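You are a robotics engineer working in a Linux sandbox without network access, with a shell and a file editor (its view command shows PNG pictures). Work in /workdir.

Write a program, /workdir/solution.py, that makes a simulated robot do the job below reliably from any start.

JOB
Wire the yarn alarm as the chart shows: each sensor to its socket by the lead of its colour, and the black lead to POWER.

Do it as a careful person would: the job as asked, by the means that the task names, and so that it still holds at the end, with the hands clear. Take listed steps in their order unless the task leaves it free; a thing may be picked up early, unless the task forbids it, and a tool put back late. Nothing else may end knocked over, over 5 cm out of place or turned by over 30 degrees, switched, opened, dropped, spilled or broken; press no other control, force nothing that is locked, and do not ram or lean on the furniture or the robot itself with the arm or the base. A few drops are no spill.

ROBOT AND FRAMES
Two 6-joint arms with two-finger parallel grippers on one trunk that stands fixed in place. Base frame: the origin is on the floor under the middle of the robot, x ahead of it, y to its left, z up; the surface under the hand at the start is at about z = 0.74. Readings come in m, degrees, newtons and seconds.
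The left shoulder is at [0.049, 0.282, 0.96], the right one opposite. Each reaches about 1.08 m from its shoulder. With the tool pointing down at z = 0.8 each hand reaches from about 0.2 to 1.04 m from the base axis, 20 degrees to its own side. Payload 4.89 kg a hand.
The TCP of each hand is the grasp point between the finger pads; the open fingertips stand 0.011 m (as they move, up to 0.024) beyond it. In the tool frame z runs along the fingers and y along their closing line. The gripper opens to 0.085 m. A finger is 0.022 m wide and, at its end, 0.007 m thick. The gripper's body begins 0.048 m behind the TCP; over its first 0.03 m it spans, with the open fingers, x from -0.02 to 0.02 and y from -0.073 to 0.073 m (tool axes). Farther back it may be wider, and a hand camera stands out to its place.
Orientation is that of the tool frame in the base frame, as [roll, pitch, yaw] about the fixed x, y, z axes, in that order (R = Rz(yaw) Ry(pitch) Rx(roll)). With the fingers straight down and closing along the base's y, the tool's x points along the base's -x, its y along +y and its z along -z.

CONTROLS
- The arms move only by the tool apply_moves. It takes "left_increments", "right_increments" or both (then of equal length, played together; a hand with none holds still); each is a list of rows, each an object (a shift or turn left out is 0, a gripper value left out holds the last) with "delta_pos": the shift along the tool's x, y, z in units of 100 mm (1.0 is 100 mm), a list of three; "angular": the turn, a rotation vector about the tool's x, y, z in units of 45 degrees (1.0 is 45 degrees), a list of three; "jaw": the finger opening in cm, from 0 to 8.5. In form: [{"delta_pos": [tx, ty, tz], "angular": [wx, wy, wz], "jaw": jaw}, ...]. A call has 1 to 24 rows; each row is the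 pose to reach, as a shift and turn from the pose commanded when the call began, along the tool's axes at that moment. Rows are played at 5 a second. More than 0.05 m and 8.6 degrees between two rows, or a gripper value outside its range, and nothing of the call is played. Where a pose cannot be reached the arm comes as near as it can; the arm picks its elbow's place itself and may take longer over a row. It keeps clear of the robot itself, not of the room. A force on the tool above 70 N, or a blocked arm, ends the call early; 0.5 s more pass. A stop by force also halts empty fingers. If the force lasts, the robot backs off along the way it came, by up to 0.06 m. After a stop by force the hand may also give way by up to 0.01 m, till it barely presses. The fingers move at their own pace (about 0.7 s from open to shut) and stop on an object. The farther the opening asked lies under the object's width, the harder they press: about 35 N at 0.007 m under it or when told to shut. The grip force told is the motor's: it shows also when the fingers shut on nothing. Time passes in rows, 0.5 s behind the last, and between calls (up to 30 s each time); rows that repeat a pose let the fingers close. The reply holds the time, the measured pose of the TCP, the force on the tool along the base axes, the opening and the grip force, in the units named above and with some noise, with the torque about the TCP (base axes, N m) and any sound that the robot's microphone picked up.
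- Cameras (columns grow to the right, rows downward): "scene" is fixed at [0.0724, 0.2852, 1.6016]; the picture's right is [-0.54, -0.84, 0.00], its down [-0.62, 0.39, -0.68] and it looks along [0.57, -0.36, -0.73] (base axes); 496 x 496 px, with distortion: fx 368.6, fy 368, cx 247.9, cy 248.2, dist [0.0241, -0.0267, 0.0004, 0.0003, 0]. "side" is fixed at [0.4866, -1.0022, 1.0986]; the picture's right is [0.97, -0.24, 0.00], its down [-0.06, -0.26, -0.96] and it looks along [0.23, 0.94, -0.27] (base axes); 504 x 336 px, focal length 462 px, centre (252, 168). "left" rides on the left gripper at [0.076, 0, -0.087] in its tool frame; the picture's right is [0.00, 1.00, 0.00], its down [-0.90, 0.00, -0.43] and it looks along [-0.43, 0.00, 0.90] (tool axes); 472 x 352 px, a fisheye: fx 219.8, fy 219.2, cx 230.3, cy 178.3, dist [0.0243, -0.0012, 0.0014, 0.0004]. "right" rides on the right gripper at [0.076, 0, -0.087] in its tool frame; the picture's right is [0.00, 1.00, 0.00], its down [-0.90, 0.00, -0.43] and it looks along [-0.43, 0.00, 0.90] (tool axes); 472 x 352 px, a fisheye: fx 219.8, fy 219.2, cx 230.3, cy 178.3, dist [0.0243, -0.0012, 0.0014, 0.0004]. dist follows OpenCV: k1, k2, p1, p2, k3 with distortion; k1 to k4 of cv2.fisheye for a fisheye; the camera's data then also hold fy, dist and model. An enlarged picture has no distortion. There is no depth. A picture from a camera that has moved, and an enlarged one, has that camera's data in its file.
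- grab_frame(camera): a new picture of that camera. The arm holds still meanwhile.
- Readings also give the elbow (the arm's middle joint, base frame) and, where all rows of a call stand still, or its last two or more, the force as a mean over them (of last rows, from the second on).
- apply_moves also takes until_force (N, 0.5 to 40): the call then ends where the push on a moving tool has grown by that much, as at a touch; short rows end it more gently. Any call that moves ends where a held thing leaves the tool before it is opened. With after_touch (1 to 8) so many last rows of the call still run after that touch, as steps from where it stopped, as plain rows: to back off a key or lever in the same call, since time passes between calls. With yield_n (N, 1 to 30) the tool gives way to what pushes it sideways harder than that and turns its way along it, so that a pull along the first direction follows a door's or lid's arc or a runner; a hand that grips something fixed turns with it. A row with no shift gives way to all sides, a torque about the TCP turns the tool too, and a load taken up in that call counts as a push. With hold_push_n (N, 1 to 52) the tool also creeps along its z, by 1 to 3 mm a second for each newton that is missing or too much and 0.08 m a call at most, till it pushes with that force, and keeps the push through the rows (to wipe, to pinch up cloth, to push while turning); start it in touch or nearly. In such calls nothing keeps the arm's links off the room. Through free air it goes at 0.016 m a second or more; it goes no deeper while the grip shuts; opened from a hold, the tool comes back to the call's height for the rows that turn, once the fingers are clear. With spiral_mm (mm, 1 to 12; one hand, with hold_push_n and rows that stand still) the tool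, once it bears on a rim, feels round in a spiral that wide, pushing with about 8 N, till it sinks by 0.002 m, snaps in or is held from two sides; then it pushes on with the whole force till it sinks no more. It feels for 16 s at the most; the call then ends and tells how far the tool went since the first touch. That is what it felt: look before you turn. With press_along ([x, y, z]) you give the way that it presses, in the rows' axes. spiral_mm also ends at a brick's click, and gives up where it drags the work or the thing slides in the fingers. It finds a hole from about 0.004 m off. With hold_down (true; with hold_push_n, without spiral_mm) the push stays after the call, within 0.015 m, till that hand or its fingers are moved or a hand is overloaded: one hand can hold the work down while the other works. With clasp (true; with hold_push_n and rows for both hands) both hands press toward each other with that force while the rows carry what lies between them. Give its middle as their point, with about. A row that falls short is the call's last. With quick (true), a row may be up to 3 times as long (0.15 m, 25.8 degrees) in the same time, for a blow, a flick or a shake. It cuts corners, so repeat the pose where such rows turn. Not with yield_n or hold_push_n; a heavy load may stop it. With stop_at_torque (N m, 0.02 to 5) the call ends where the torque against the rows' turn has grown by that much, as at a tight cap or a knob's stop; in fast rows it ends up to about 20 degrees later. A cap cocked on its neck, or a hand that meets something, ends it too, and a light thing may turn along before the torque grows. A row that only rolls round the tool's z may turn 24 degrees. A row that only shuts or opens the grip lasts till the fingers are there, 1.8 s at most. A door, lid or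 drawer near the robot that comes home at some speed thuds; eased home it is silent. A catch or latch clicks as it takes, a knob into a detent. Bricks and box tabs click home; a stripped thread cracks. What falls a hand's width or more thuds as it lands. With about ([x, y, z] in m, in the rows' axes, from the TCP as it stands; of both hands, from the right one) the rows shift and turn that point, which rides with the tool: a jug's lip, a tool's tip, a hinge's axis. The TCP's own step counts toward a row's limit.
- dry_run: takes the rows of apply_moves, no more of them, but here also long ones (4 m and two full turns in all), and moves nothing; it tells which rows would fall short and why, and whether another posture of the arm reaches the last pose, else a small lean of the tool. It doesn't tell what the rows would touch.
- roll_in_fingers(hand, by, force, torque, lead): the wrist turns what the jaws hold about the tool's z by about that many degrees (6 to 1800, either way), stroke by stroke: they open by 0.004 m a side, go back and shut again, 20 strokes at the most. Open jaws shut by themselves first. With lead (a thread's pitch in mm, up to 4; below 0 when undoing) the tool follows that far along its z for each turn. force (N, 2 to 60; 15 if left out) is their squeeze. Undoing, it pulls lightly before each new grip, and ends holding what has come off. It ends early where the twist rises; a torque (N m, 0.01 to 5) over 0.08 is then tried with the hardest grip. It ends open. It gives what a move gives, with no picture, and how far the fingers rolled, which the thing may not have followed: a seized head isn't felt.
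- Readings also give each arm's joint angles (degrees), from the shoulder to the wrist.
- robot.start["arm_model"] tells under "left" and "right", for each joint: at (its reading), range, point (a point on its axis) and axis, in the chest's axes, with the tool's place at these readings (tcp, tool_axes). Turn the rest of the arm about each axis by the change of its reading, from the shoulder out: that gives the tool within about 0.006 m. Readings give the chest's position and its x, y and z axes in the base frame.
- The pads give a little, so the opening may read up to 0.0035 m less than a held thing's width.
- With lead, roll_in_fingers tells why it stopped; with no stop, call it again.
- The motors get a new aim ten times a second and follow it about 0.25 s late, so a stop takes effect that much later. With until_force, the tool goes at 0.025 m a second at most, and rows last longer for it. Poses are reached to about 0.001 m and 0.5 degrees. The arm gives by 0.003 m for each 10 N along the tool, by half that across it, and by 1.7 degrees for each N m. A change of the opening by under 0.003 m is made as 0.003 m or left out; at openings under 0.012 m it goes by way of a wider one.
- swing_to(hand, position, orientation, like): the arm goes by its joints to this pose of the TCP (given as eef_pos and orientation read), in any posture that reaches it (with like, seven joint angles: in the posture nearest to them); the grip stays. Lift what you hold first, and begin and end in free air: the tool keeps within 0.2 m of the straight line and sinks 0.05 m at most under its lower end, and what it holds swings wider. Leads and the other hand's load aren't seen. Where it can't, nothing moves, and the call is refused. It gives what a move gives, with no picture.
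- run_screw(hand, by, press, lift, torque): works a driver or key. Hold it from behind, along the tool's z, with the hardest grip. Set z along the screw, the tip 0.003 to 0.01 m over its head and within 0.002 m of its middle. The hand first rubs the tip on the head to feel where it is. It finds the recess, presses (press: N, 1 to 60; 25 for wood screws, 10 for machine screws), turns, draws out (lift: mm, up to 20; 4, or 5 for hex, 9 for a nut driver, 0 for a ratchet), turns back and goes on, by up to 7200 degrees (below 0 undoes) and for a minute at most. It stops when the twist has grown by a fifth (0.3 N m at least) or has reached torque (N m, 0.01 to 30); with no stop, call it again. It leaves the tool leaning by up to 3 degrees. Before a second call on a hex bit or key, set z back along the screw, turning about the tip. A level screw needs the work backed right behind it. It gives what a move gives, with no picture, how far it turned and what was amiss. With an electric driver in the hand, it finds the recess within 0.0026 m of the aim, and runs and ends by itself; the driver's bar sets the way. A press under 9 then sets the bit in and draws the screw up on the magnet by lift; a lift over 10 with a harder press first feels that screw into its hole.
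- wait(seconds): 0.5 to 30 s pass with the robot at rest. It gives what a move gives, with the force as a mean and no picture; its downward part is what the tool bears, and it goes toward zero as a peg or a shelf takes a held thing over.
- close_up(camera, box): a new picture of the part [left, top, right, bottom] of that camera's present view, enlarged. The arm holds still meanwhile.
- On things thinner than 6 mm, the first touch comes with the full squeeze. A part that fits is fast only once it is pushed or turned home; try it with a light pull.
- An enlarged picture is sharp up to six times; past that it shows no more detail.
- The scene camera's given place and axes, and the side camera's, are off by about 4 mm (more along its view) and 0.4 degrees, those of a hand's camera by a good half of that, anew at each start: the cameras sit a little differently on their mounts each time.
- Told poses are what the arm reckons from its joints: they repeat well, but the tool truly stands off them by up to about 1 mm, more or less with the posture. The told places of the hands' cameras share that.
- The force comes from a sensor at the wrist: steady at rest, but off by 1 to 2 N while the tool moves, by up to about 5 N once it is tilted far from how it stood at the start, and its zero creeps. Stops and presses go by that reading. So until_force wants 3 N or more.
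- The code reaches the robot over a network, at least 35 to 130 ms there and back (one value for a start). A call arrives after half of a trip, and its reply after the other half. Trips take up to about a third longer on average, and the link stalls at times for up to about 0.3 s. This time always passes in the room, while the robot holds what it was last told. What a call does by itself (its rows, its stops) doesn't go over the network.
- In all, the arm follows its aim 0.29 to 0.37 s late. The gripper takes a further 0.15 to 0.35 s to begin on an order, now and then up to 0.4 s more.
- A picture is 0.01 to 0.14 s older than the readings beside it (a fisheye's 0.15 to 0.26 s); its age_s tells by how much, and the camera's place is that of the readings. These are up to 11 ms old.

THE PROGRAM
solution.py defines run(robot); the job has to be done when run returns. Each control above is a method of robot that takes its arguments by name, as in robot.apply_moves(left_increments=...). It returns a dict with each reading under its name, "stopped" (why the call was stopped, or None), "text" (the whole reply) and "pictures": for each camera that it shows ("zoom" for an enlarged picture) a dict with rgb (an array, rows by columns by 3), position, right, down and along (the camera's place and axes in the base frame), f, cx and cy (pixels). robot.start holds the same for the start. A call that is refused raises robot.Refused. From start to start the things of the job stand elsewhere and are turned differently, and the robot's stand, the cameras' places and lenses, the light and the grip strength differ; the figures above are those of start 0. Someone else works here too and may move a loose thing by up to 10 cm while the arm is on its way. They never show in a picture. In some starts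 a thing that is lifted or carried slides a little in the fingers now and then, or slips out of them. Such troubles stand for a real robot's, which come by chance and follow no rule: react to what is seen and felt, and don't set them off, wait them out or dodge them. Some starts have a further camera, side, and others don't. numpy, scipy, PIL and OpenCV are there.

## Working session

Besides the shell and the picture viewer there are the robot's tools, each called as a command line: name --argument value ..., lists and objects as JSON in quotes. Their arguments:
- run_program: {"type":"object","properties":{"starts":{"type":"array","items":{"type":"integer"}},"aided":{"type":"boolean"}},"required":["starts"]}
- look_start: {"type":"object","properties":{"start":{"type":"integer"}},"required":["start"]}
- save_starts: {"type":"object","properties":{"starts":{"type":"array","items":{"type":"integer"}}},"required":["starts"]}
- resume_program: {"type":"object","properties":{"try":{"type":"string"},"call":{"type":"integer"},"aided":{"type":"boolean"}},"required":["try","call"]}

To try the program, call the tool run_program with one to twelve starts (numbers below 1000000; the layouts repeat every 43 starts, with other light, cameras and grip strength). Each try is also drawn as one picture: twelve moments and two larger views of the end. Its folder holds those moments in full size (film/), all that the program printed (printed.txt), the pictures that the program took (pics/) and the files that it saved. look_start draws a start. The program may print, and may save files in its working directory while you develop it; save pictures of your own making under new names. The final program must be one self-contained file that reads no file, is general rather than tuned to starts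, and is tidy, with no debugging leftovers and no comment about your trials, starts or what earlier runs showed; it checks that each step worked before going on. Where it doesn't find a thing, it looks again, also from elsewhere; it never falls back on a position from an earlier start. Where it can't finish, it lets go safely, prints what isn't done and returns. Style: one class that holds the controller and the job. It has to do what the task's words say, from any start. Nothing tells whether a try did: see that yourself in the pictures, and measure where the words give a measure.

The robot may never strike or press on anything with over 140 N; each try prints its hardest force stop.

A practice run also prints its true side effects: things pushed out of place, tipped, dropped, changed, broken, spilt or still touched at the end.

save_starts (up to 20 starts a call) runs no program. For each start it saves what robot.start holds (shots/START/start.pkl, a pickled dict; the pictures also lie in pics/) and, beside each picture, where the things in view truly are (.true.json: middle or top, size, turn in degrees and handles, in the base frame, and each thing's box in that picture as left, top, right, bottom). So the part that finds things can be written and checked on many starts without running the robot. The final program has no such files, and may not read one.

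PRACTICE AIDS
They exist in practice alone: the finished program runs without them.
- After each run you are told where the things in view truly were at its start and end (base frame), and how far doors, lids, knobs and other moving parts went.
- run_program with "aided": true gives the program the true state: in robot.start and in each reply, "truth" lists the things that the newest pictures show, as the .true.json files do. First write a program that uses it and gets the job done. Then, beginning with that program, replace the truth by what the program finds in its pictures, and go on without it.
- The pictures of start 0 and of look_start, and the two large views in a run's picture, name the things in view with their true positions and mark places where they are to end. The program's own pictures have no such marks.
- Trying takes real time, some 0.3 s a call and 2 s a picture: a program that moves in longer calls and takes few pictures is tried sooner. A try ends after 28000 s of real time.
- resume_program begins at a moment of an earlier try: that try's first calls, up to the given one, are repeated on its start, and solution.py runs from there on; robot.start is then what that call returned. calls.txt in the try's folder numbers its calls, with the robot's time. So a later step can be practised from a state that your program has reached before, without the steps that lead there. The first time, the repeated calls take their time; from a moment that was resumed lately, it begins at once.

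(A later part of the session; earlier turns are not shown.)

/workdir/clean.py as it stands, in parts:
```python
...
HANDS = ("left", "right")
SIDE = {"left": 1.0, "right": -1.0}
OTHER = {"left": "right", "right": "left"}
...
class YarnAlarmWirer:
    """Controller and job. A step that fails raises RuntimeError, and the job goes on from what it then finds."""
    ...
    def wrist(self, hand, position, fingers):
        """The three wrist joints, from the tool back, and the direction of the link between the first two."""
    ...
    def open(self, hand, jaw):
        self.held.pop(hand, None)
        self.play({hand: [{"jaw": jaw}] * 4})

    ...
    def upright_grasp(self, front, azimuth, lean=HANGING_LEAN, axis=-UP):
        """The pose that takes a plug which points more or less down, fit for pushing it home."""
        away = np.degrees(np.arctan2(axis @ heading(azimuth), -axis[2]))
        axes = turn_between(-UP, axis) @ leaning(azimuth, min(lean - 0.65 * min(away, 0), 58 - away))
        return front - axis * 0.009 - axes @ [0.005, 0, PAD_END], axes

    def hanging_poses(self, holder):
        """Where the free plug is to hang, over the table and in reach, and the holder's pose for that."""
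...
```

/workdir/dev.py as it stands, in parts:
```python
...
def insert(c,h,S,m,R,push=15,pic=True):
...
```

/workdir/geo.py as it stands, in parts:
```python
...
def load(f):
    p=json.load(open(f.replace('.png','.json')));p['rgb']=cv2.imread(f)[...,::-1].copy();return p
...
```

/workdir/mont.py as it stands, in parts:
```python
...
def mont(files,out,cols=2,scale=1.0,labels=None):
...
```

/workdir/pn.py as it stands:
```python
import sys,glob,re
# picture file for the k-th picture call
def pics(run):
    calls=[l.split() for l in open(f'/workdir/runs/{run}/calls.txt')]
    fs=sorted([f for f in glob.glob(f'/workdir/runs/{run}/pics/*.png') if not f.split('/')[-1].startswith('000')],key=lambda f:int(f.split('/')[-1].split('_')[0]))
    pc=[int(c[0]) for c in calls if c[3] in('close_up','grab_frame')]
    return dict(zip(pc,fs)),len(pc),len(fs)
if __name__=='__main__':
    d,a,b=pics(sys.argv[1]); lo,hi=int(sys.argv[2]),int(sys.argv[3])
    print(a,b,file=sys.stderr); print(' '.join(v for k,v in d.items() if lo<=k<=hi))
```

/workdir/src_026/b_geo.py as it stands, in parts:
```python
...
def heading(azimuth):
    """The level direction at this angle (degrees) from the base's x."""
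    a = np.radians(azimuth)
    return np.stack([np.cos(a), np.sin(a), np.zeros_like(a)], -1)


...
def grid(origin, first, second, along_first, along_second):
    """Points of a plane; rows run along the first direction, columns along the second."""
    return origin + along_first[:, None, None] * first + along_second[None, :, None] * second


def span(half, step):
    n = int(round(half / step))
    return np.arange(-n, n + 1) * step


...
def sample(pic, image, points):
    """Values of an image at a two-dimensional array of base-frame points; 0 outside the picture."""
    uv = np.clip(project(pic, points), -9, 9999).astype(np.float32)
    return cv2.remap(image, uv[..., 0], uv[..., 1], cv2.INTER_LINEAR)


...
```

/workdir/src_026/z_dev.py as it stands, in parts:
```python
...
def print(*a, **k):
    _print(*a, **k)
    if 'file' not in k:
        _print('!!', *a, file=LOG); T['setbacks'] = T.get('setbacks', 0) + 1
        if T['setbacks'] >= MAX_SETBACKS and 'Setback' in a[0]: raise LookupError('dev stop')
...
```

```bash
cd /workdir && cat mont.py tl.py | head -60; python3 pn.py 026_start116 226 270; sed -n 245,268p runs/026_start116/calls.txt; ls runs/026_start116/film
```

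```text
import sys,cv2,numpy as np
def mont(files,out,cols=2,scale=1.0,labels=None):
    ims=[cv2.imread(f) if isinstance(f,str) else f for f in files]
    ims=[cv2.resize(i,None,fx=scale,fy=scale,interpolation=cv2.INTER_CUBIC if scale>1 else cv2.INTER_AREA) for i in ims]
    h=max(i.shape[0] for i in ims);w=max(i.shape[1] for i in ims)
    rows=(len(ims)+cols-1)//cols
    M=np.zeros((rows*h,cols*w,3),np.uint8)
    for k,i in enumerate(ims):
        if labels: cv2.putText(i,str(labels[k]),(3,14),0,0.5,(0,255,255),1)
        M[k//cols*h:k//cols*h+i.shape[0],k%cols*w:k%cols*w+i.shape[1]]=i
    cv2.imwrite(out,M)
if __name__=='__main__':
    mont(sys.argv[4:],sys.argv[1],int(sys.argv[2]),float(sys.argv[3]),[f.split('/')[-1] if 'shots' not in f else f for f in sys.argv[4:]])
import pickle,time,sys,json,glob
exec(open('/workdir/clean.py').read())
np.set_printoptions(precision=4,suppress=True,linewidth=170)
from mont import mont
def pic(run,n,hand):
    st=pickle.load(open(f'/workdir/runs/{run}/state.pkl','rb'));f=glob.glob(f'/workdir/runs/{run}/pics/{n:03d}_*.png')[0]
    p=json.load(open(f[:-4]+'.json'));p={**p,**{k:np.array(p[k],float) for k in ('position','right','down','along')}}
    p['rgb']=cv2.imread(f)[...,::-1]*st['gains'][hand];return remounted(p,st['mounts'][hand])
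/workdir/runs/026_start116/pics/268_left.png /workdir/runs/026_start116/pics/269_zoom.png /workdir/runs/026_start116/pics/270_zoom.png /workdir/runs/026_start116/pics/271_right.png /workdir/runs/026_start116/pics/278_zoom.png /workdir/runs/026_start116/pics/280_zoom.png /workdir/runs/026_start116/pics/285_zoom.png /workdir/runs/026_start116/pics/294_zoom.png /workdir/runs/026_start116/pics/296_zoom.png /workdir/runs/026_start116/pics/298_zoom.png /workdir/runs/026_start116/pics/300_zoom.png /workdir/runs/026_start116/pics/305_zoom.png /workdir/runs/026_start116/pics/311_zoom.png /workdir/runs/026_start116/pics/312_zoom.png
245 419.8 s close_up
246 421.9 s apply_moves
247 424.8 s apply_moves
248 427.7 s apply_moves
249 428.9 s apply_moves
250 430.0 s apply_moves
251 432.9 s apply_moves
252 435.0 s apply_moves
253 435.1 s close_up
254 437.4 s apply_moves
255 437.5 s close_up
256 440.8 s apply_moves
257 440.9 s close_up
258 443.2 s apply_moves
259 443.2 s close_up
260 445.0 s apply_moves
261 447.0 s apply_moves
262 449.3 s apply_moves
263 449.4 s close_up
264 451.1 s apply_moves
265 454.4 s apply_moves
266 457.7 s apply_moves
267 462.0 s apply_moves
268 465.1 s apply_moves
00_0s.png
01_53s.png
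02_104s.png
03_147s.png
04_233s.png
05_363s.png
06_559s.png
07_729s.png
08_903s.png
09_1058s.png
10_1305s.png
11_1587s.png221 221
```

```bash
cd /workdir && P=runs/026_start116/pics; python3 mont.py v/a.png 3 0.9 $P/268_left.png $P/271_right.png $P/294_zoom.png $P/296_zoom.png $P/298_zoom.png $P/305_zoom.png $P/311_zoom.png runs/026_start116/film/05_363s.png runs/026_start116/film/06_559s.png
```

```text
(no output)
```

View /workdir/v/a.png

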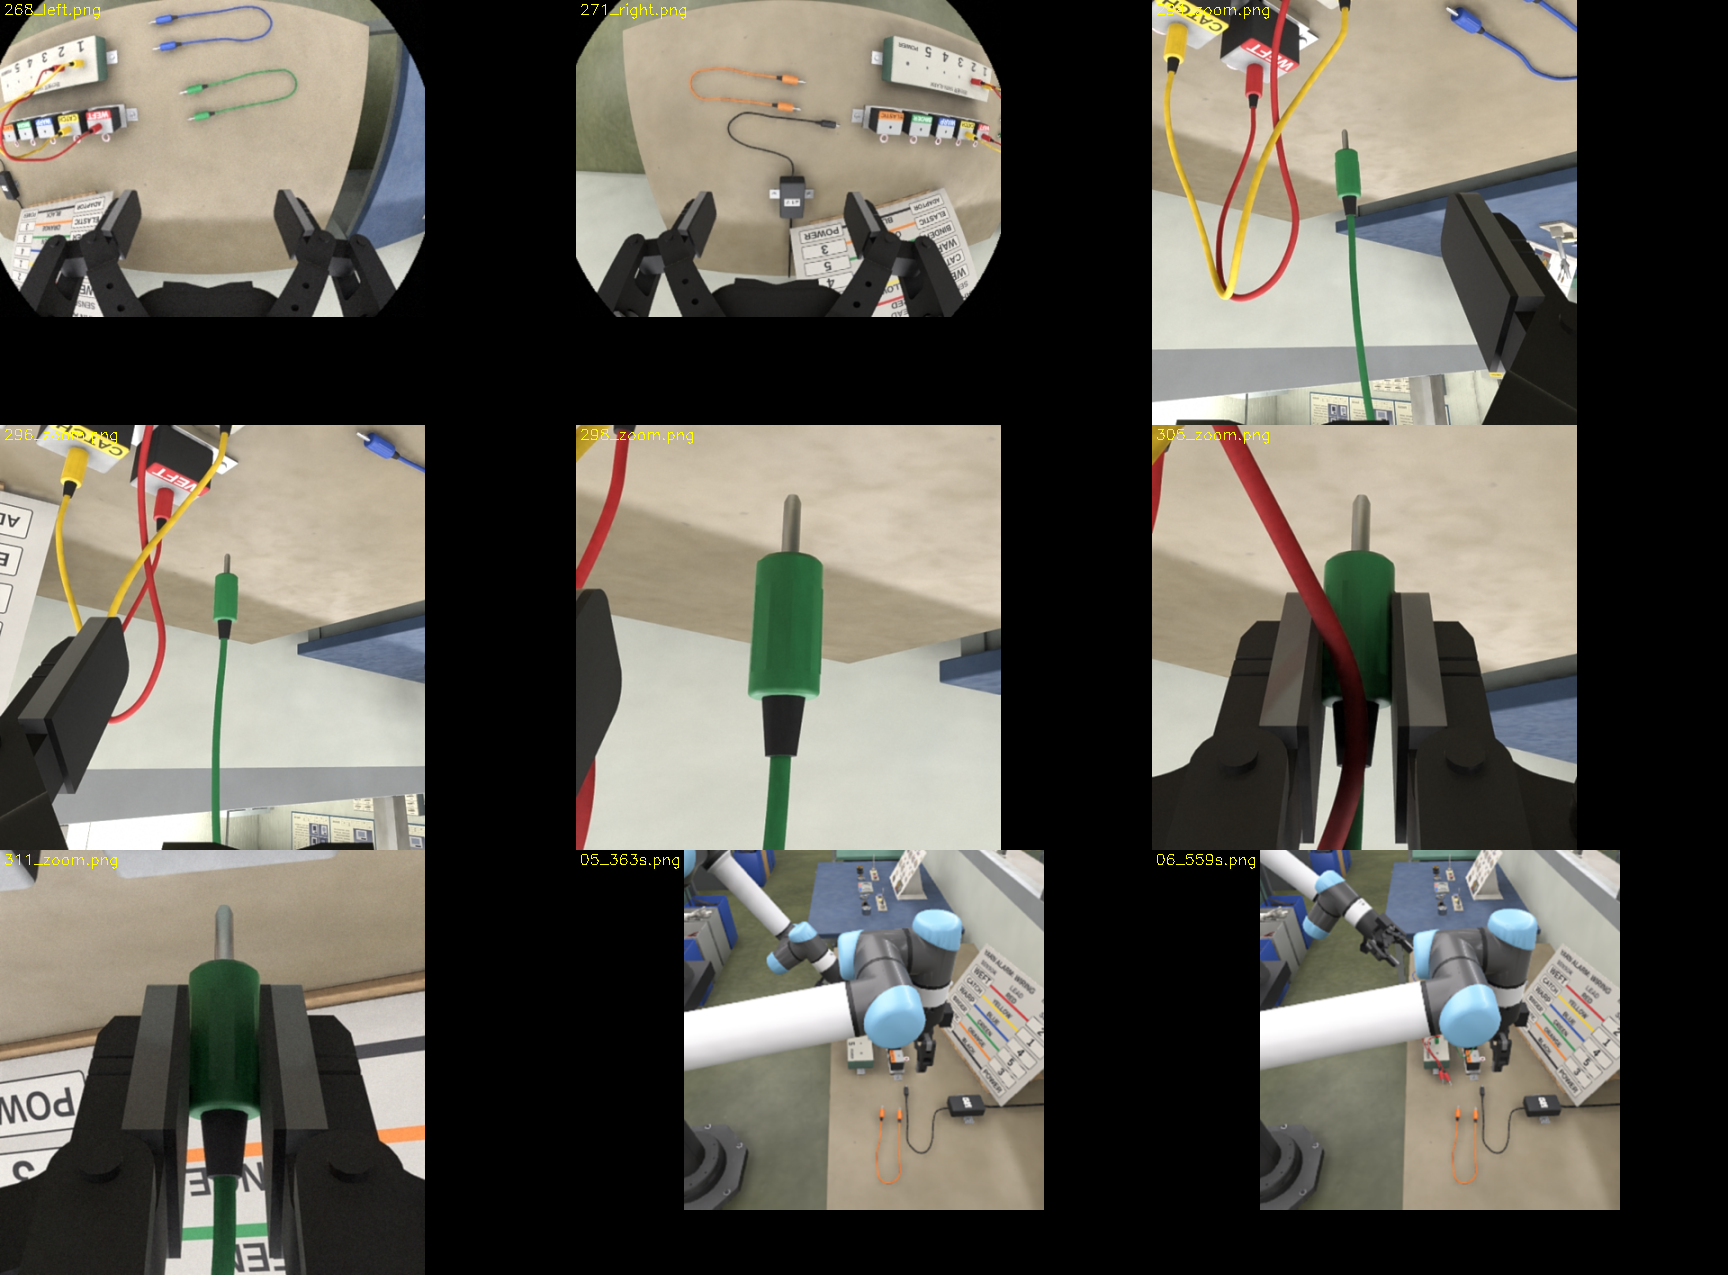

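```bash
cd /workdir && cat > t_hang.py <<'EOF'
import pickle, numpy as np, clean
from clean import *
def stretch(w,h,p,R):
    a=w.arms[h]; return np.linalg.norm(w.wrist(h,p,R[:,2])[0][2]-a['base'])/a['length']
st=pickle.load(open('runs/026_start116/state.pkl','rb')); w=YarnAlarmWirer.__new__(YarnAlarmWirer); w.__dict__.update(st); w.seated=set()
for H in (.15,.24):
  clean.HANG_HEIGHT=H
  for holder in HANDS:
    for X in (.68,.73,.78):
      out=[]
      for Y in (-.1,-.05,0,.05,.1):
        w.origin=np.array([X,Y,.74]); w.held={holder:(np.array([.004,0,.0357]),np.array([np.sin(.61),0,np.cos(.61)]))}
        place,top=w.hanging_poses(holder); s=SIDE[holder]
        out.append('%5.2f %5.2f h%.2f t%.2f'%(*(place-w.origin)[:2],stretch(w,holder,*top),stretch(w,OTHER[holder],*w.upright_grasp(place,s*45))))
      print(H,holder,X,' | '.join(out))
EOF
python3 t_hang.py; grep -h -B1 -A1 "take_other_end" runs/026_start*/log.txt | grep "fit 2" | awk '{print}' | cut -c1-100 | sed -n 1,60p
```

```text
0.15 left 0.68  0.06  0.26 h0.89 t0.79 |  0.06  0.26 h0.89 t0.83 |  0.06  0.26 h0.90 t0.88 |  0.06  0.26 h0.91 t0.92 |  0.03  0.24 h0.89 t0.93
0.15 left 0.73  0.06  0.26 h0.94 t0.84 |  0.06  0.26 h0.94 t0.88 |  0.06  0.26 h0.95 t0.92 |  0.03  0.24 h0.93 t0.92 |  0.03  0.18 h0.92 t0.91
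0.15 left 0.78  0.03  0.26 h0.96 t0.86 |  0.03  0.26 h0.96 t0.90 |  0.03  0.24 h0.97 t0.92 |  0.03  0.18 h0.96 t0.92 |  0.03  0.14 h0.97 t0.92
0.15 right 0.68  0.03 -0.22 h0.89 t0.91 |  0.06 -0.26 h0.91 t0.92 |  0.06 -0.26 h0.90 t0.88 |  0.06 -0.26 h0.90 t0.84 |  0.06 -0.26 h0.89 t0.79
0.15 right 0.73  0.03 -0.18 h0.92 t0.91 |  0.03 -0.24 h0.93 t0.92 |  0.06 -0.26 h0.95 t0.92 |  0.06 -0.26 h0.94 t0.88 |  0.06 -0.26 h0.94 t0.84
0.15 right 0.78  0.03 -0.14 h0.97 t0.92 |  0.03 -0.18 h0.96 t0.92 |  0.03 -0.24 h0.97 t0.92 |  0.03 -0.26 h0.96 t0.90 |  0.03 -0.26 h0.96 t0.86
0.24 left 0.68  0.06  0.26 h0.96 t0.82 |  0.06  0.26 h0.97 t0.86 |  0.03  0.26 h0.95 t0.87 |  0.03  0.26 h0.96 t0.92 |  0.03  0.22 h0.96 t0.93
0.24 left 0.73  0.03  0.02 h1.02 t0.69 |  0.03  0.02 h1.01 t0.71 |  0.03  0.02 h0.99 t0.74 |  0.03  0.02 h0.98 t0.77 |  0.03  0.02 h0.98 t0.81
0.24 left 0.78  0.03  0.02 h1.07 t0.74 |  0.03  0.02 h1.05 t0.77 |  0.03  0.02 h1.04 t0.79 |  0.03  0.02 h1.03 t0.82 |  0.03  0.02 h1.03 t0.85
0.24 right 0.68  0.03 -0.20 h0.96 t0.91 |  0.03 -0.26 h0.96 t0.92 |  0.03 -0.26 h0.95 t0.87 |  0.06 -0.26 h0.97 t0.86 |  0.06 -0.26 h0.96 t0.82
0.24 right 0.73  0.03 -0.02 h0.98 t0.81 |  0.03 -0.02 h0.98 t0.77 |  0.03 -0.02 h0.99 t0.74 |  0.03 -0.02 h1.01 t0.71 |  0.03 -0.02 h1.02 t0.69
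0.24 right 0.78  0.03 -0.02 h1.03 t0.85 |  0.03 -0.02 h1.03 t0.82 |  0.03 -0.02 h1.04 t0.79 |  0.03 -0.02 h1.05 t0.77 |  0.03 -0.02 h1.07 t0.74
      fit 2 moved [-1.5 -3.2 -0.1] turn 11.0 shown 1.00 [ 0.8028 -0.1572  0.8855] [-0.0651  0.0843 -
      fit 2 moved [ 0.4  4.2 -2.1] turn 12.6 shown 1.00 [0.7989 0.2419 0.8906] [-0.0955 -0.0924 -0.9
      fit 2 moved [-12.9 -10.3   7.7] turn 5.5 shown 1.00 [0.8079 0.2398 0.8859] [-0.0571 -0.0768 -0
      fit 2 moved [-0.1  4.  -0.7] turn 10.2 shown 1.00 [0.8098 0.2406 0.8887] [-0.0486 -0.0737 -0.9
      fit 2 moved [0.  1.1 2.5] turn 5.1 shown 1.00 [ 0.8146 -0.1586  0.8866] [-0.0467  0.0755 -0.99
      fit 2 moved [0. 0. 0.] turn 0.0 shown 0.00 [ 2.6738 -1.4807 -0.0322] [-0.2418 -0.2418 -0.9397]
      fit 2 moved [ 8.6 -3.5 -0.4] turn 17.1 shown 1.00 [ 0.8347 -0.1258  0.8906] [-0.0668 -0.445  -
      fit 2 moved [ 7.2 -9.8 -3.8] turn 4.8 shown 1.00 [ 0.8063 -0.2378  0.8868] [-0.0493  0.067  -0
      fit 2 moved [-1.4  2.3 -0.9] turn 10.8 shown 0.96 [0.8057 0.2285 0.8887] [-0.0669 -0.1272 -0.9
      fit 2 moved [ 0.6  4.4 -0.2] turn 12.3 shown 1.00 [0.8103 0.2386 0.8878] [-0.0927 -0.1218 -0.9
      fit 2 moved [ 8.2  5.9 -2.8] turn 7.3 shown 0.93 [0.8091 0.2374 0.89  ] [-0.085  -0.0954 -0.99
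      fit 2 moved [-1.5 -3.1  0.2] turn 9.7 shown 1.00 [ 0.8128 -0.2378  0.8887] [-0.0425  0.0864 -0
      fit 2 moved [1.2 4.1 1.7] turn 11.2 shown 1.00 [ 0.8087 -0.228   0.887 ] [-0.0515  0.059  -0.9
      fit 2 moved [ 7.8  5.4 -3. ] turn 7.3 shown 1.00 [0.8099 0.2061 0.8895] [-0.0815 -0.0977 -0.99
      fit 2 moved [-1.7 -2.5  2.4] turn 6.6 shown 0.96 [0.8105 0.2107 0.8889] [-0.0656 -0.0944 -0.99
      fit 2 moved [-1.  -1.   2.3] turn 6.3 shown 0.93 [0.8037 0.2089 0.89  ] [-0.07   -0.0856 -0.99
      fit 2 moved [-16.   13.6   9.7] turn 10.1 shown 1.00 [ 0.8131 -0.2282  0.8874] [-0.0513  0.088
      fit 2 moved [-1.5 -3.  -0.4] turn 10.2 shown 1.00 [ 0.7308 -0.2546  0.8879] [-0.053   0.0907 -
      fit 2 moved [13.8 13.9 -7.3] turn 7.9 shown 0.96 [0.7382 0.2527 0.8908] [ 0.0046 -0.0532 -0.99
      fit 2 moved [ 7.   5.  -1.4] turn 4.1 shown 0.96 [0.7432 0.2612 0.8877] [-0.0439 -0.0575 -0.99
      fit 2 moved [-1.3  3.2 -0.1] turn 11.3 shown 0.89 [0.7331 0.2577 0.8906] [-0.0733 -0.0921 -0.9
      fit 2 moved [-2.  -1.   1.2] turn 4.6 shown 1.00 [ 0.7326 -0.2607  0.8917] [-0.0783 -0.0156 -0
      fit 2 moved [-1.6  2.1  2.7] turn 5.9 shown 1.00 [ 0.7368 -0.2583  0.8877] [-0.0569  0.0866 -0
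      fit 2 moved [-0.1  2.8  0.4] turn 7.4 shown 0.96 [0.7402 0.255  0.8908] [ 0.03   -0.0343 -0.99
      fit 2 moved [-8.4 -6.4  6.6] turn 4.4 shown 0.86 [0.742  0.2599 0.889 ] [ 0.065   0.0394 -0.99
      fit 2 moved [ 0.9  4.8 -0.6] turn 9.5 shown 0.93 [0.7406 0.2577 0.8882] [-0.0309 -0.0603 -0.99
      fit 2 moved [-4.1 -0.4  1.9] turn 9.4 shown 1.00 [ 0.7389 -0.2615  0.8885] [-0.0389  0.0976 -0
      fit 2 moved [-1.1 -3.8  0.1] turn 10.5 shown 1.00 [ 0.7884 -0.2582  0.8872] [-0.0529  0.0688 -
      fit 2 moved [-1.  2.  0.] turn 9.1 shown 1.00 [0.7891 0.2494 0.8909] [-0.0363 -0.1387 -0.9897]
      fit 2 moved [-11.3  -9.4   7. ] turn 6.7 shown 1.00 [0.7956 0.2501 0.8878] [-0.0472 -0.1073 -0
      fit 2 moved [ 0.5 -0.3  1. ] turn 6.3 shown 0.96 [0.7885 0.2541 0.8903] [-0.065  -0.0885 -0.99
      fit 2 moved [-3.1 -1.3  0.8] turn 10.7 shown 1.00 [ 0.7889 -0.2587  0.8877] [-0.0626  0.0912 -
      fit 2 moved [-3.  -1.5  1.3] turn 10.0 shown 1.00 [ 0.7404 -0.1589  0.8879] [-0.0446  0.0755 -
      fit 2 moved [13.5 13.1 -7.3] turn 9.4 shown 1.00 [0.7118 0.3318 0.8914] [-0.0404 -0.1043 -0.99
      fit 2 moved [-7.8 -6.5  6. ] turn 5.6 shown 1.00 [0.7104 0.338  0.8877] [-0.0457 -0.0872 -0.99
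      fit 2 moved [-9.2 -7.7  5.8] turn 7.1 shown 0.96 [0.7099 0.3361 0.8879] [-0.0818 -0.092  -0.99
      fit 2 moved [ 6.3 -1.9  1.1] turn 12.6 shown 1.00 [ 0.7584 -0.1507  0.9007] [-0.1487 -0.4318 -
      fit 2 moved [-1.1  1.1  1.5] turn 4.7 shown 1.00 [ 0.8086 -0.2294  0.8859] [-0.0537  0.0627 -0
      fit 2 moved [ 0.4  4.7 -0.3] turn 9.1 shown 1.00 [0.8141 0.2104 0.8922] [-0.0166 -0.048  -0.99
      fit 2 moved [0.4 3.4 0.1] turn 9.6 shown 0.93 [0.8074 0.2053 0.8883] [-0.0411 -0.0862 -0.9954]
      fit 2 moved [-9.1 -7.5  6.2] turn 7.0 shown 0.93 [0.8102 0.2052 0.8905] [-0.0711 -0.1001 -0.99
      fit 2 moved [-1.5  2.   3.1] turn 4.5 shown 1.00 [ 0.813  -0.2296  0.8898] [-0.0358  0.0707 -0
      fit 2 moved [-2.  -2.8  0.3] turn 10.2 shown 1.00 [ 0.7872 -0.257   0.8879] [-0.0492  0.0732 -
      fit 2 moved [ 1.1 -3.4  1.3] turn 11.5 shown 1.00 [0.7917 0.2566 0.8898] [-0.0977 -0.0775 -0.9
      fit 2 moved [ 9.5  7.7 -2.8] turn 3.2 shown 1.00 [0.7885 0.262  0.889 ] [-0.0271 -0.0493 -0.99
      fit 2 moved [1.2 1.3 2. ] turn 1.8 shown 0.96 [0.7867 0.2607 0.8914] [-0.0313 -0.0057 -0.9995]
      fit 2 moved [-5.2  0.2  2.5] turn 9.9 shown 1.00 [ 0.7849 -0.2584  0.8866] [-0.0398  0.0648 -0
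      fit 2 moved [-12.9  10.9   6.6] turn 11.1 shown 1.00 [ 0.7319 -0.2565  0.8877] [-0.0707  0.098
      fit 2 moved [-1.6  3.2  1.2] turn 8.4 shown 1.00 [0.7463 0.2586 0.8907] [-0.0035 -0.0479 -0.99
      fit 2 moved [13.1 13.2 -6.5] turn 8.2 shown 1.00 [0.734  0.2584 0.8893] [ 0.0041 -0.0419 -0.99
      fit 2 moved [ 1.   4.3 -0.7] turn 10.1 shown 0.96 [0.739  0.254  0.8892] [-0.0498 -0.0877 -0.9
      fit 2 moved [  9.9 -11.4  -5.3] turn 5.9 shown 1.00 [ 0.7359 -0.2577  0.8868] [-0.0607  0.0828
      fit 2 moved [-3.1 -2.   1.1] turn 11.2 shown 1.00 [ 0.8013 -0.2401  0.8879] [-0.0708  0.0954 -
      fit 2 moved [13.8 13.5 -7.3] turn 9.5 shown 1.00 [0.8077 0.2359 0.892 ] [-0.0328 -0.0633 -0.99
      fit 2 moved [ 0.3  4.  -0.1] turn 9.9 shown 1.00 [0.8112 0.2364 0.8876] [-0.0411 -0.0681 -0.99
      fit 2 moved [ 8.2  5.8 -2.8] turn 6.4 shown 0.96 [0.8072 0.2381 0.8907] [-0.0738 -0.0845 -0.99
      fit 2 moved [-1.5 -2.8  0.6] turn 9.2 shown 1.00 [ 0.8166 -0.233   0.8888] [-0.0373  0.1184 -0
      fit 2 moved [  9.8 -11.2  -4.9] turn 3.7 shown 1.00 [ 0.7584 -0.2888  0.885 ] [-0.0332  0.0562
      fit 2 moved [-2.9  0.7  1. ] turn 8.9 shown 0.89 [0.7861 0.1997 0.89  ] [-0.0278 -0.0843 -0.99
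      fit 2 moved [-4.5 -3.1  4.6] turn 2.6 shown 0.82 [0.7934 0.2101 0.8862] [ 0.0441  0.0112 -0.99
```

```bash
cd /workdir && sed -n 175,262p runs/026_start116/log.txt | cut -c1-200; python3 pn.py 026_start116 365 470
```

```text
      fit 1 moved [ 3.4 -1.4 -0.2] turn 6.1 shown 1.00 [ 0.7889 -0.0853  0.7454] [ 0.2771 -0.9608  0.0083]
   plugs [([0.031, -0.193, 0.006], -62, True), ([0.009, -0.187, 0.006], -74, True)] -> ('right', array([ 0.031, -0.193,  0.006]), (0, 1, 0, np.True_))
      fit 2 moved [-1.1 -1.9  3. ] turn 1.2 shown 0.96 [ 0.8105 -0.0934  0.7482] [ 0.4907 -0.8713 -0.0016]
   #406 right 4 | stopped in row 7 (right hand): F | None [0.8049, -0.0824, 0.7788] F [0.4, -1.0, 0.9] 0.0245
      fit 1 moved [ 1.4 -0.7 -0. ] turn 0.3 shown 0.96 [ 0.8114 -0.0942  0.7882] [ 0.4953 -0.8687 -0.0073]
   #410 grip right [13.8 -0.9 32.8] ang 89.5 POOR 0.012 
#410 t=682 put_down right red
   #415 right 4 | stopped in row 9 (right hand): the held thing left the tool | None [0.782, -0.1131, 0.7821] F [0.1, -0.5, -0.2] 0.0
!! Setback: the plug has left the right hand.
#421 t=707 pick_up red
      fit 1 moved [1.6 2.  0.1] turn 4.3 shown 1.00 [ 0.7656 -0.1072  0.7457] [-0.9689  0.2473  0.0039]
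      fit 1 moved [ 0.7 -1.2 -0.2] turn 2.2 shown 1.00 [ 0.785  -0.0949  0.7453] [ 0.3063 -0.9519  0.0025]
   plugs [([-0.015, -0.209, 0.006], 166, True), ([0.005, -0.197, 0.006], -72, True)] -> ('right', array([-0.015, -0.209,  0.006]), (25, 1, 0, np.True_))
      fit 2 moved [-0.7  0.3 -0.1] turn 0.7 shown 1.00 [ 0.7649 -0.1069  0.7455] [-0.9691  0.2466 -0.0077]
   #436 right 4 | stopped in row 7 (right hand): F | None [0.7828, -0.1114, 0.7786] F [0.2, 0.3, 0.5] 0.024
!! Setback: the fingers did not shut on a plug.
   SHORT #442 right [ -1.4   0.3 -26.1]
#444 t=738 pick_up red
      fit 1 moved [ 0.8  2.  -0. ] turn 3.2 shown 1.00 [ 0.7651 -0.1075  0.7455] [-0.9735  0.2288 -0.0023]
      fit 1 moved [ 0.3 -1.5 -0.2] turn 1.6 shown 1.00 [ 0.7849 -0.0954  0.7453] [ 0.3158 -0.9488  0.0018]
   plugs [([-0.015, -0.209, 0.006], 167, True), ([0.005, -0.197, 0.006], -72, True)] -> ('right', array([-0.015, -0.209,  0.006]), (0, 1, 0, np.True_))
      fit 2 moved [ 0.1 -0.1  0.4] turn 0.2 shown 0.96 [ 0.7652 -0.1077  0.746 ] [-0.974   0.2265 -0.0052]
   #459 right 4 | stopped in row 7 (right hand): F | None [0.778, -0.1106, 0.7781] F [0.3, -0.9, 1.1] 0.024
!! Setback: the fingers did not shut on a plug.
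#467 t=770 pick_up red
      fit 1 moved [ 1.2  0.7 -0. ] turn 1.5 shown 1.00 [ 0.7645 -0.108   0.7455] [-0.98    0.199  -0.0005]
      fit 1 moved [ 1.4 -1.1 -0.2] turn 1.0 shown 1.00 [ 0.785  -0.0958  0.7453] [ 0.3255 -0.9456  0.0022]
   plugs [([-0.016, -0.21, 0.006], 169, True), ([0.005, -0.198, 0.006], -71, True)] -> ('right', array([-0.016, -0.21 ,  0.006]), (0, -1, 0, np.True_))
      fit 2 moved [-0.2 -1.3 -1.3] turn 1.8 shown 0.96 [ 0.7644 -0.1093  0.7443] [-0.9779  0.2069 -0.03  ]
   #483 right 4 | stopped in row 6 (right hand): F | None [0.7773, -0.1116, 0.7777] F [-0.2, -1.1, 1.1] 0.0245
!! Setback: the fingers did not shut on a plug.
#492 t=811 pick_up red
      fit 1 moved [ 1.9  1.2 -0.1] turn 1.1 shown 1.00 [ 0.7647 -0.1078  0.7454] [-0.9813  0.1924 -0.0046]
      fit 1 moved [ 0.9 -0.8 -0.2] turn 0.9 shown 1.00 [ 0.7855 -0.0958  0.7453] [ 0.3272 -0.9449  0.003 ]
   plugs [([-0.016, -0.21, 0.006], 169, True), ([0.005, -0.198, 0.006], -71, True)] -> ('right', array([ 0.005, -0.198,  0.006]), (25, 1, 0, np.True_))
      fit 2 moved [-0.1 -4.2  1.3] turn 1.7 shown 0.96 [ 0.7854 -0.1     0.7467] [ 0.3091 -0.9509 -0.019 ]
   #508 right 4 |  | None [0.7799, -0.0831, 0.7716] F [-0.3, -0.2, -0.7] 0.024
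      fit 1 moved [ 0.6 -0.3 -0.2] turn 0.3 shown 0.93 [ 0.7853 -0.0993  0.7868] [ 0.3042 -0.9523 -0.0236]
   #511 grip right [ 6.2 -0.5 29.4] ang 63.8 POOR 0.0127 
#511 t=842 put_down right red
   #516 right None | stopped in row 3 (right hand): the held thing left the tool | None [0.8522, -0.1144, 0.8052] F [0.3, -1.8, 1.3] 0.0127
!! Setback: a hand was stopped on its way.
#519 t=859 put_down right red
   #523 right 4 |  | None [0.8452, -0.1376, 0.7723] F [0.2, -1.9, 1.0] 0.0127
#525 t=870 pick_up red
      fit 1 moved [ 1.2 -1.7  0. ] turn 7.3 shown 0.82 [ 0.884  -0.1125  0.7456] [0.9226 0.3858 0.0017]
      fit 1 moved [-0.4  0.5 -0. ] turn 2.6 shown 0.96 [ 0.853  -0.1604  0.7455] [-0.954   0.2997 -0.0031]
   plugs [([0.104, -0.214, 0.006], 23, False), ([0.073, -0.262, 0.006], 163, True)] -> ('right', array([ 0.104, -0.214,  0.006]), (0, -1, 0, np.False_))
      fit 2 moved [-0.5 -0.8 -0.7] turn 0.2 shown 0.89 [ 0.8836 -0.1133  0.7449] [ 0.9219  0.3875 -0.0011]
   #542 right 4 | stopped in row 7 (right hand): F | None [0.8722, -0.1178, 0.7741] F [0.2, -0.3, 1.3] 0.0245
!! Setback: the fingers did not shut on a plug.
#550 t=913 pick_up red
      fit 1 moved [3.1 0.1 0. ] turn 5.9 shown 0.82 [ 0.8757 -0.1037  0.7456] [0.4372 0.8994 0.0012]
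      fit 1 moved [-0.1 -0.1  0.1] turn 0.4 shown 0.86 [ 0.8537 -0.1516  0.7457] [-0.8666  0.4989  0.0061]
   plugs [([0.095, -0.206, 0.006], 64, False), ([0.073, -0.253, 0.007], 150, True)] -> ('right', array([ 0.095, -0.206,  0.006]), (55.0, 1, 0, np.False_))
      fit 2 moved [ 2.   0.2 -0.5] turn 0.3 shown 0.82 [ 0.8777 -0.1035  0.7451] [ 0.4376  0.8992 -0.004 ]
   #566 right 4 |  | None [0.864, -0.132, 0.7634] F [0.4, -3.5, 2.5] 0.0245
      fit 1 moved [1.7 1.6 0.1] turn 0.3 shown 1.00 [ 0.8792 -0.101   0.784 ] [ 0.4348  0.9005 -0.0021]
   #569 grip right [ 4.2  0.8 38.5] ang 34.9 ok 0.0127 
#569 t=940 take_other_end right red
!! Setback: the other red plug does not hang free.
#583 t=973 put_down right red
   #587 right 4 |  | None [0.78, -0.1329, 0.7675] F [0.9, -2.7, 1.9] 0.0127
#589 t=988 pick_up blue
      fit 1 moved [-0.6  1.4  0.1] turn 2.9 shown 1.00 [0.7235 0.3395 0.7457] [ 0.1238 -0.9923  0.0052]
      fit 1 moved [2.9 0.1 0.1] turn 7.1 shown 1.00 [0.7712 0.3455 0.7457] [ 0.1234 -0.9923  0.005 ]
   plugs [([-0.057, 0.238, 0.006], -83, False), ([-0.009, 0.244, 0.007], -83, False)] -> ('left', array([-0.057,  0.238,  0.006]), (55.0, 1, 0, np.False_))
      fit 2 moved [-0.2  0.1  0.5] turn 0.1 shown 1.00 [0.7233 0.3396 0.7461] [ 0.1237 -0.9923  0.0065]
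   #606 left 4 |  | None [0.7196, 0.3703, 0.7642] F [0.6, -0.9, -1.4] 0.0245
      fit 1 moved [ 1.1 -0.3 -0.1] turn 0.3 shown 1.00 [0.7243 0.3392 0.7855] [ 0.1191 -0.9929  0.0032]
   #609 grip left [ 3.2 -1.  36.2] ang 35.4 ok 0.0127 
#609 t=1022 take_other_end left blue
      fit 2 moved [-0.1  4.  -0.7] turn 10.2 shown 1.00 [0.8098 0.2406 0.8887] [-0.0486 -0.0737 -0.9961]
      fit 2 moved [ 0.9  0.7 -0.7] turn 3.6 shown 0.96 [0.8107 0.2413 0.888 ] [-0.0041 -0.0306 -0.9995]
      fit 1 moved [-0.6  0.5 -0.2] turn 0.3 shown 1.00 [0.8102 0.2418 0.8878] [-0.008  -0.0318 -0.9995]
   #626 grip right [10.6  0.7 30.4] ang 38.8 ok 0.0127 
#626 t=1053 plug_in_next blue
      fit 1 moved [ 0.3  1.7 -0.6] turn 0.2 shown 0.93 [0.8919 0.1031 0.8177] [-0.0033 -0.0004 -1.    ]
   #632 grip left [ 3.5  0.7 36.6] ang 35.5 ok 0.0127 
#633 t=1068 feel_into left ('blue', 'sensor') -10.0
   PECKS 1 ('blue', 'sensor') left [[1.1, 4.1, 0.1], [-0.2, 0.1, -2.9]]
#642 t=1083 push_home left ('blue', 'sensor') -10.0
   #643 left 28 |  | snap [0.8744, 0.1042, 0.8186] F [-2.2, -0.6, 20.2] 0.0127
   push True front h 48.0
      fit 1 moved [-0.3  0.  -1.6] turn 1.0 shown 1.00 [0.8919 0.102  0.7895] [-0.0157  0.0056 -0.9999]
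      fit 1 moved [-0.4  0.1 -8.6] turn 0.9 shown 1.00 [0.8918 0.102  0.7896] [-0.0146  0.0058 -0.9999]
   standing 0.4
#650 t=1100 plug_in_next blue
/workdir/runs/026_start116/pics/415_left.png /workdir/runs/026_start116/pics/416_right.png /workdir/runs/026_start116/pics/418_zoom.png /workdir/runs/026_start116/pics/419_zoom.png /workdir/runs/026_start116/pics/425_zoom.png /workdir/runs/026_start116/pics/427_zoom.png /workdir/runs/026_start116/pics/442_left.png /workdir/runs/026_start116/pics/443_right.png /workdir/runs/026_start116/pics/444_zoom.png /workdir/runs/026_start116/pics/445_zoom.png /workdir/runs/026_start116/pics/451_zoom.png /workdir/runs/026_start116/pics/453_zoom.png /workdir/runs/026_start116/pics/459_zoom.png /workdir/runs/026_start116/pics/474_left.png /workdir/runs/026_start116/pics/475_right.png /workdir/runs/026_start116/pics/476_zoom.png /workdir/runs/026_start116/pics/477_zoom.png /workdir/runs/026_start116/pics/482_zoom.png /workdir/runs/026_start116/pics/484_zoom.png /workdir/runs/026_start116/pics/498_left.png /workdir/runs/026_start116/pics/499_right.png /workdir/runs/026_start116/pics/500_zoom.png /workdir/runs/026_start116/pics/501_zoom.png /workdir/runs/026_start116/pics/506_zoom.png /workdir/runs/026_start116/pics/508_zoom.png /workdir/runs/026_start116/pics/522_left.png221 221
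```

```bash
cd /workdir && P=runs/026_start116/pics; python3 mont.py v/a.png 4 0.9 $P/416_right.png $P/425_zoom.png $P/427_zoom.png $P/453_zoom.png $P/459_zoom.png $P/475_right.png $P/482_zoom.png $P/484_zoom.png $P/508_zoom.png $(python3 pn.py 026_start116 534 541 2>/dev/null) $(python3 pn.py 026_start116 570 583 2>/dev/null)
```

```text
(no output)
```

View /workdir/v/a.png

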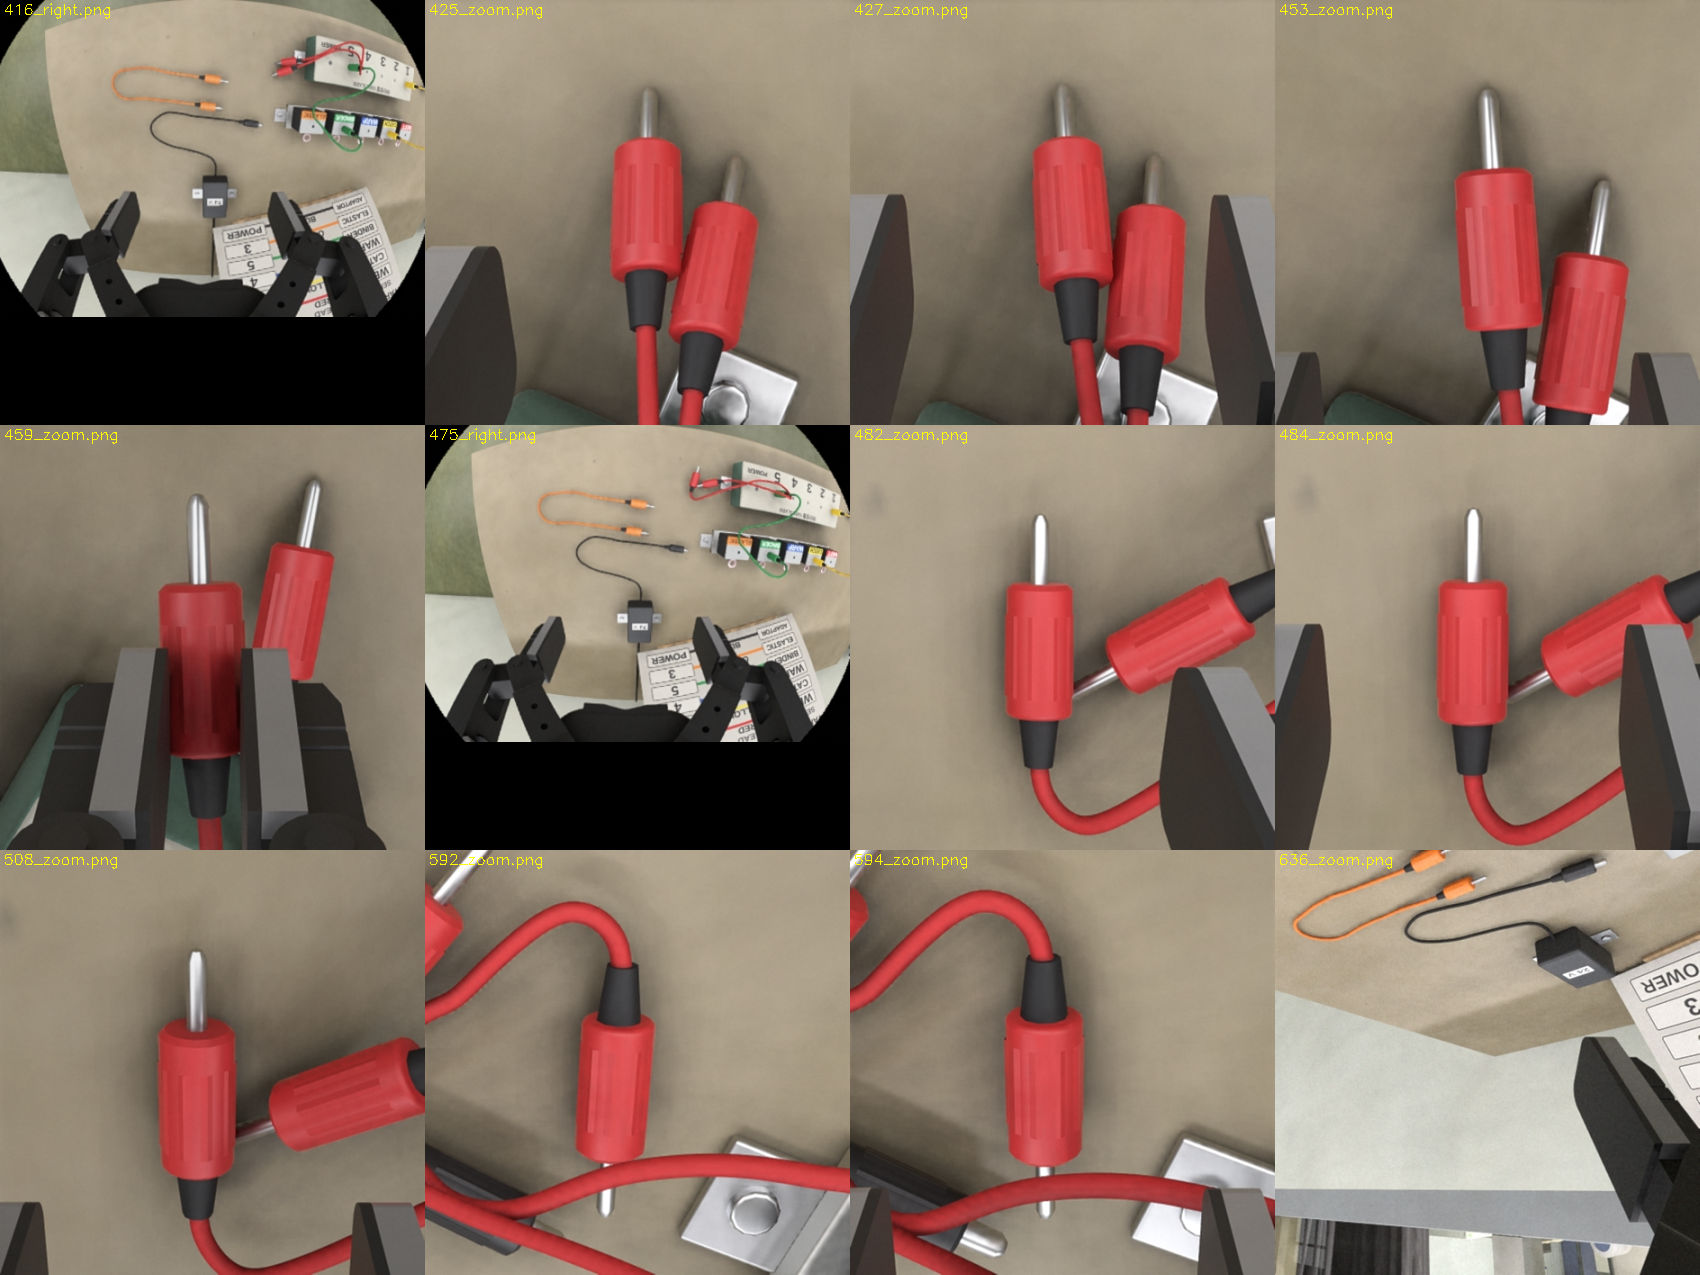

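```bash
cd /workdir && cat > /tmp/t.py <<'EOF'
import sys; sys.path.insert(0,'/workdir')
from tl import *
import pn
ims=[]
for run in ('026_start116','026_start63','026_start96'):
    st=pickle.load(open(f'runs/{run}/state.pkl','rb'))
    p=json.load(open(f'runs/{run}/pics/000_scene.json')); p={**p,**{k:np.array(p[k],float) for k in ('position','right','down','along')}}
    rgb=cv2.imread(f'runs/{run}/pics/000_scene.png').astype(np.float32)
    pl=grid(st['origin']+[.05,0,0],-heading(0),-heading(90),span(.3,.002),span(.8,.002))
    im=np.clip(sample(p,rgb,pl),0,255).astype(np.uint8).copy()
    for a in (0,-.05,-.1,-.15): cv2.line(im,(0,int((0.35-a)/.002)),(30,int((0.35-a)/.002)),(0,0,255),1); cv2.line(im,(390,int((0.35-a)/.002)),(410,int((0.35-a)/.002)),(0,0,255),1)
    ims.append(im)
mont(ims,'v/a.png',1,1.5)
EOF
python3 /tmp/t.py
```

```text
(no output)
```

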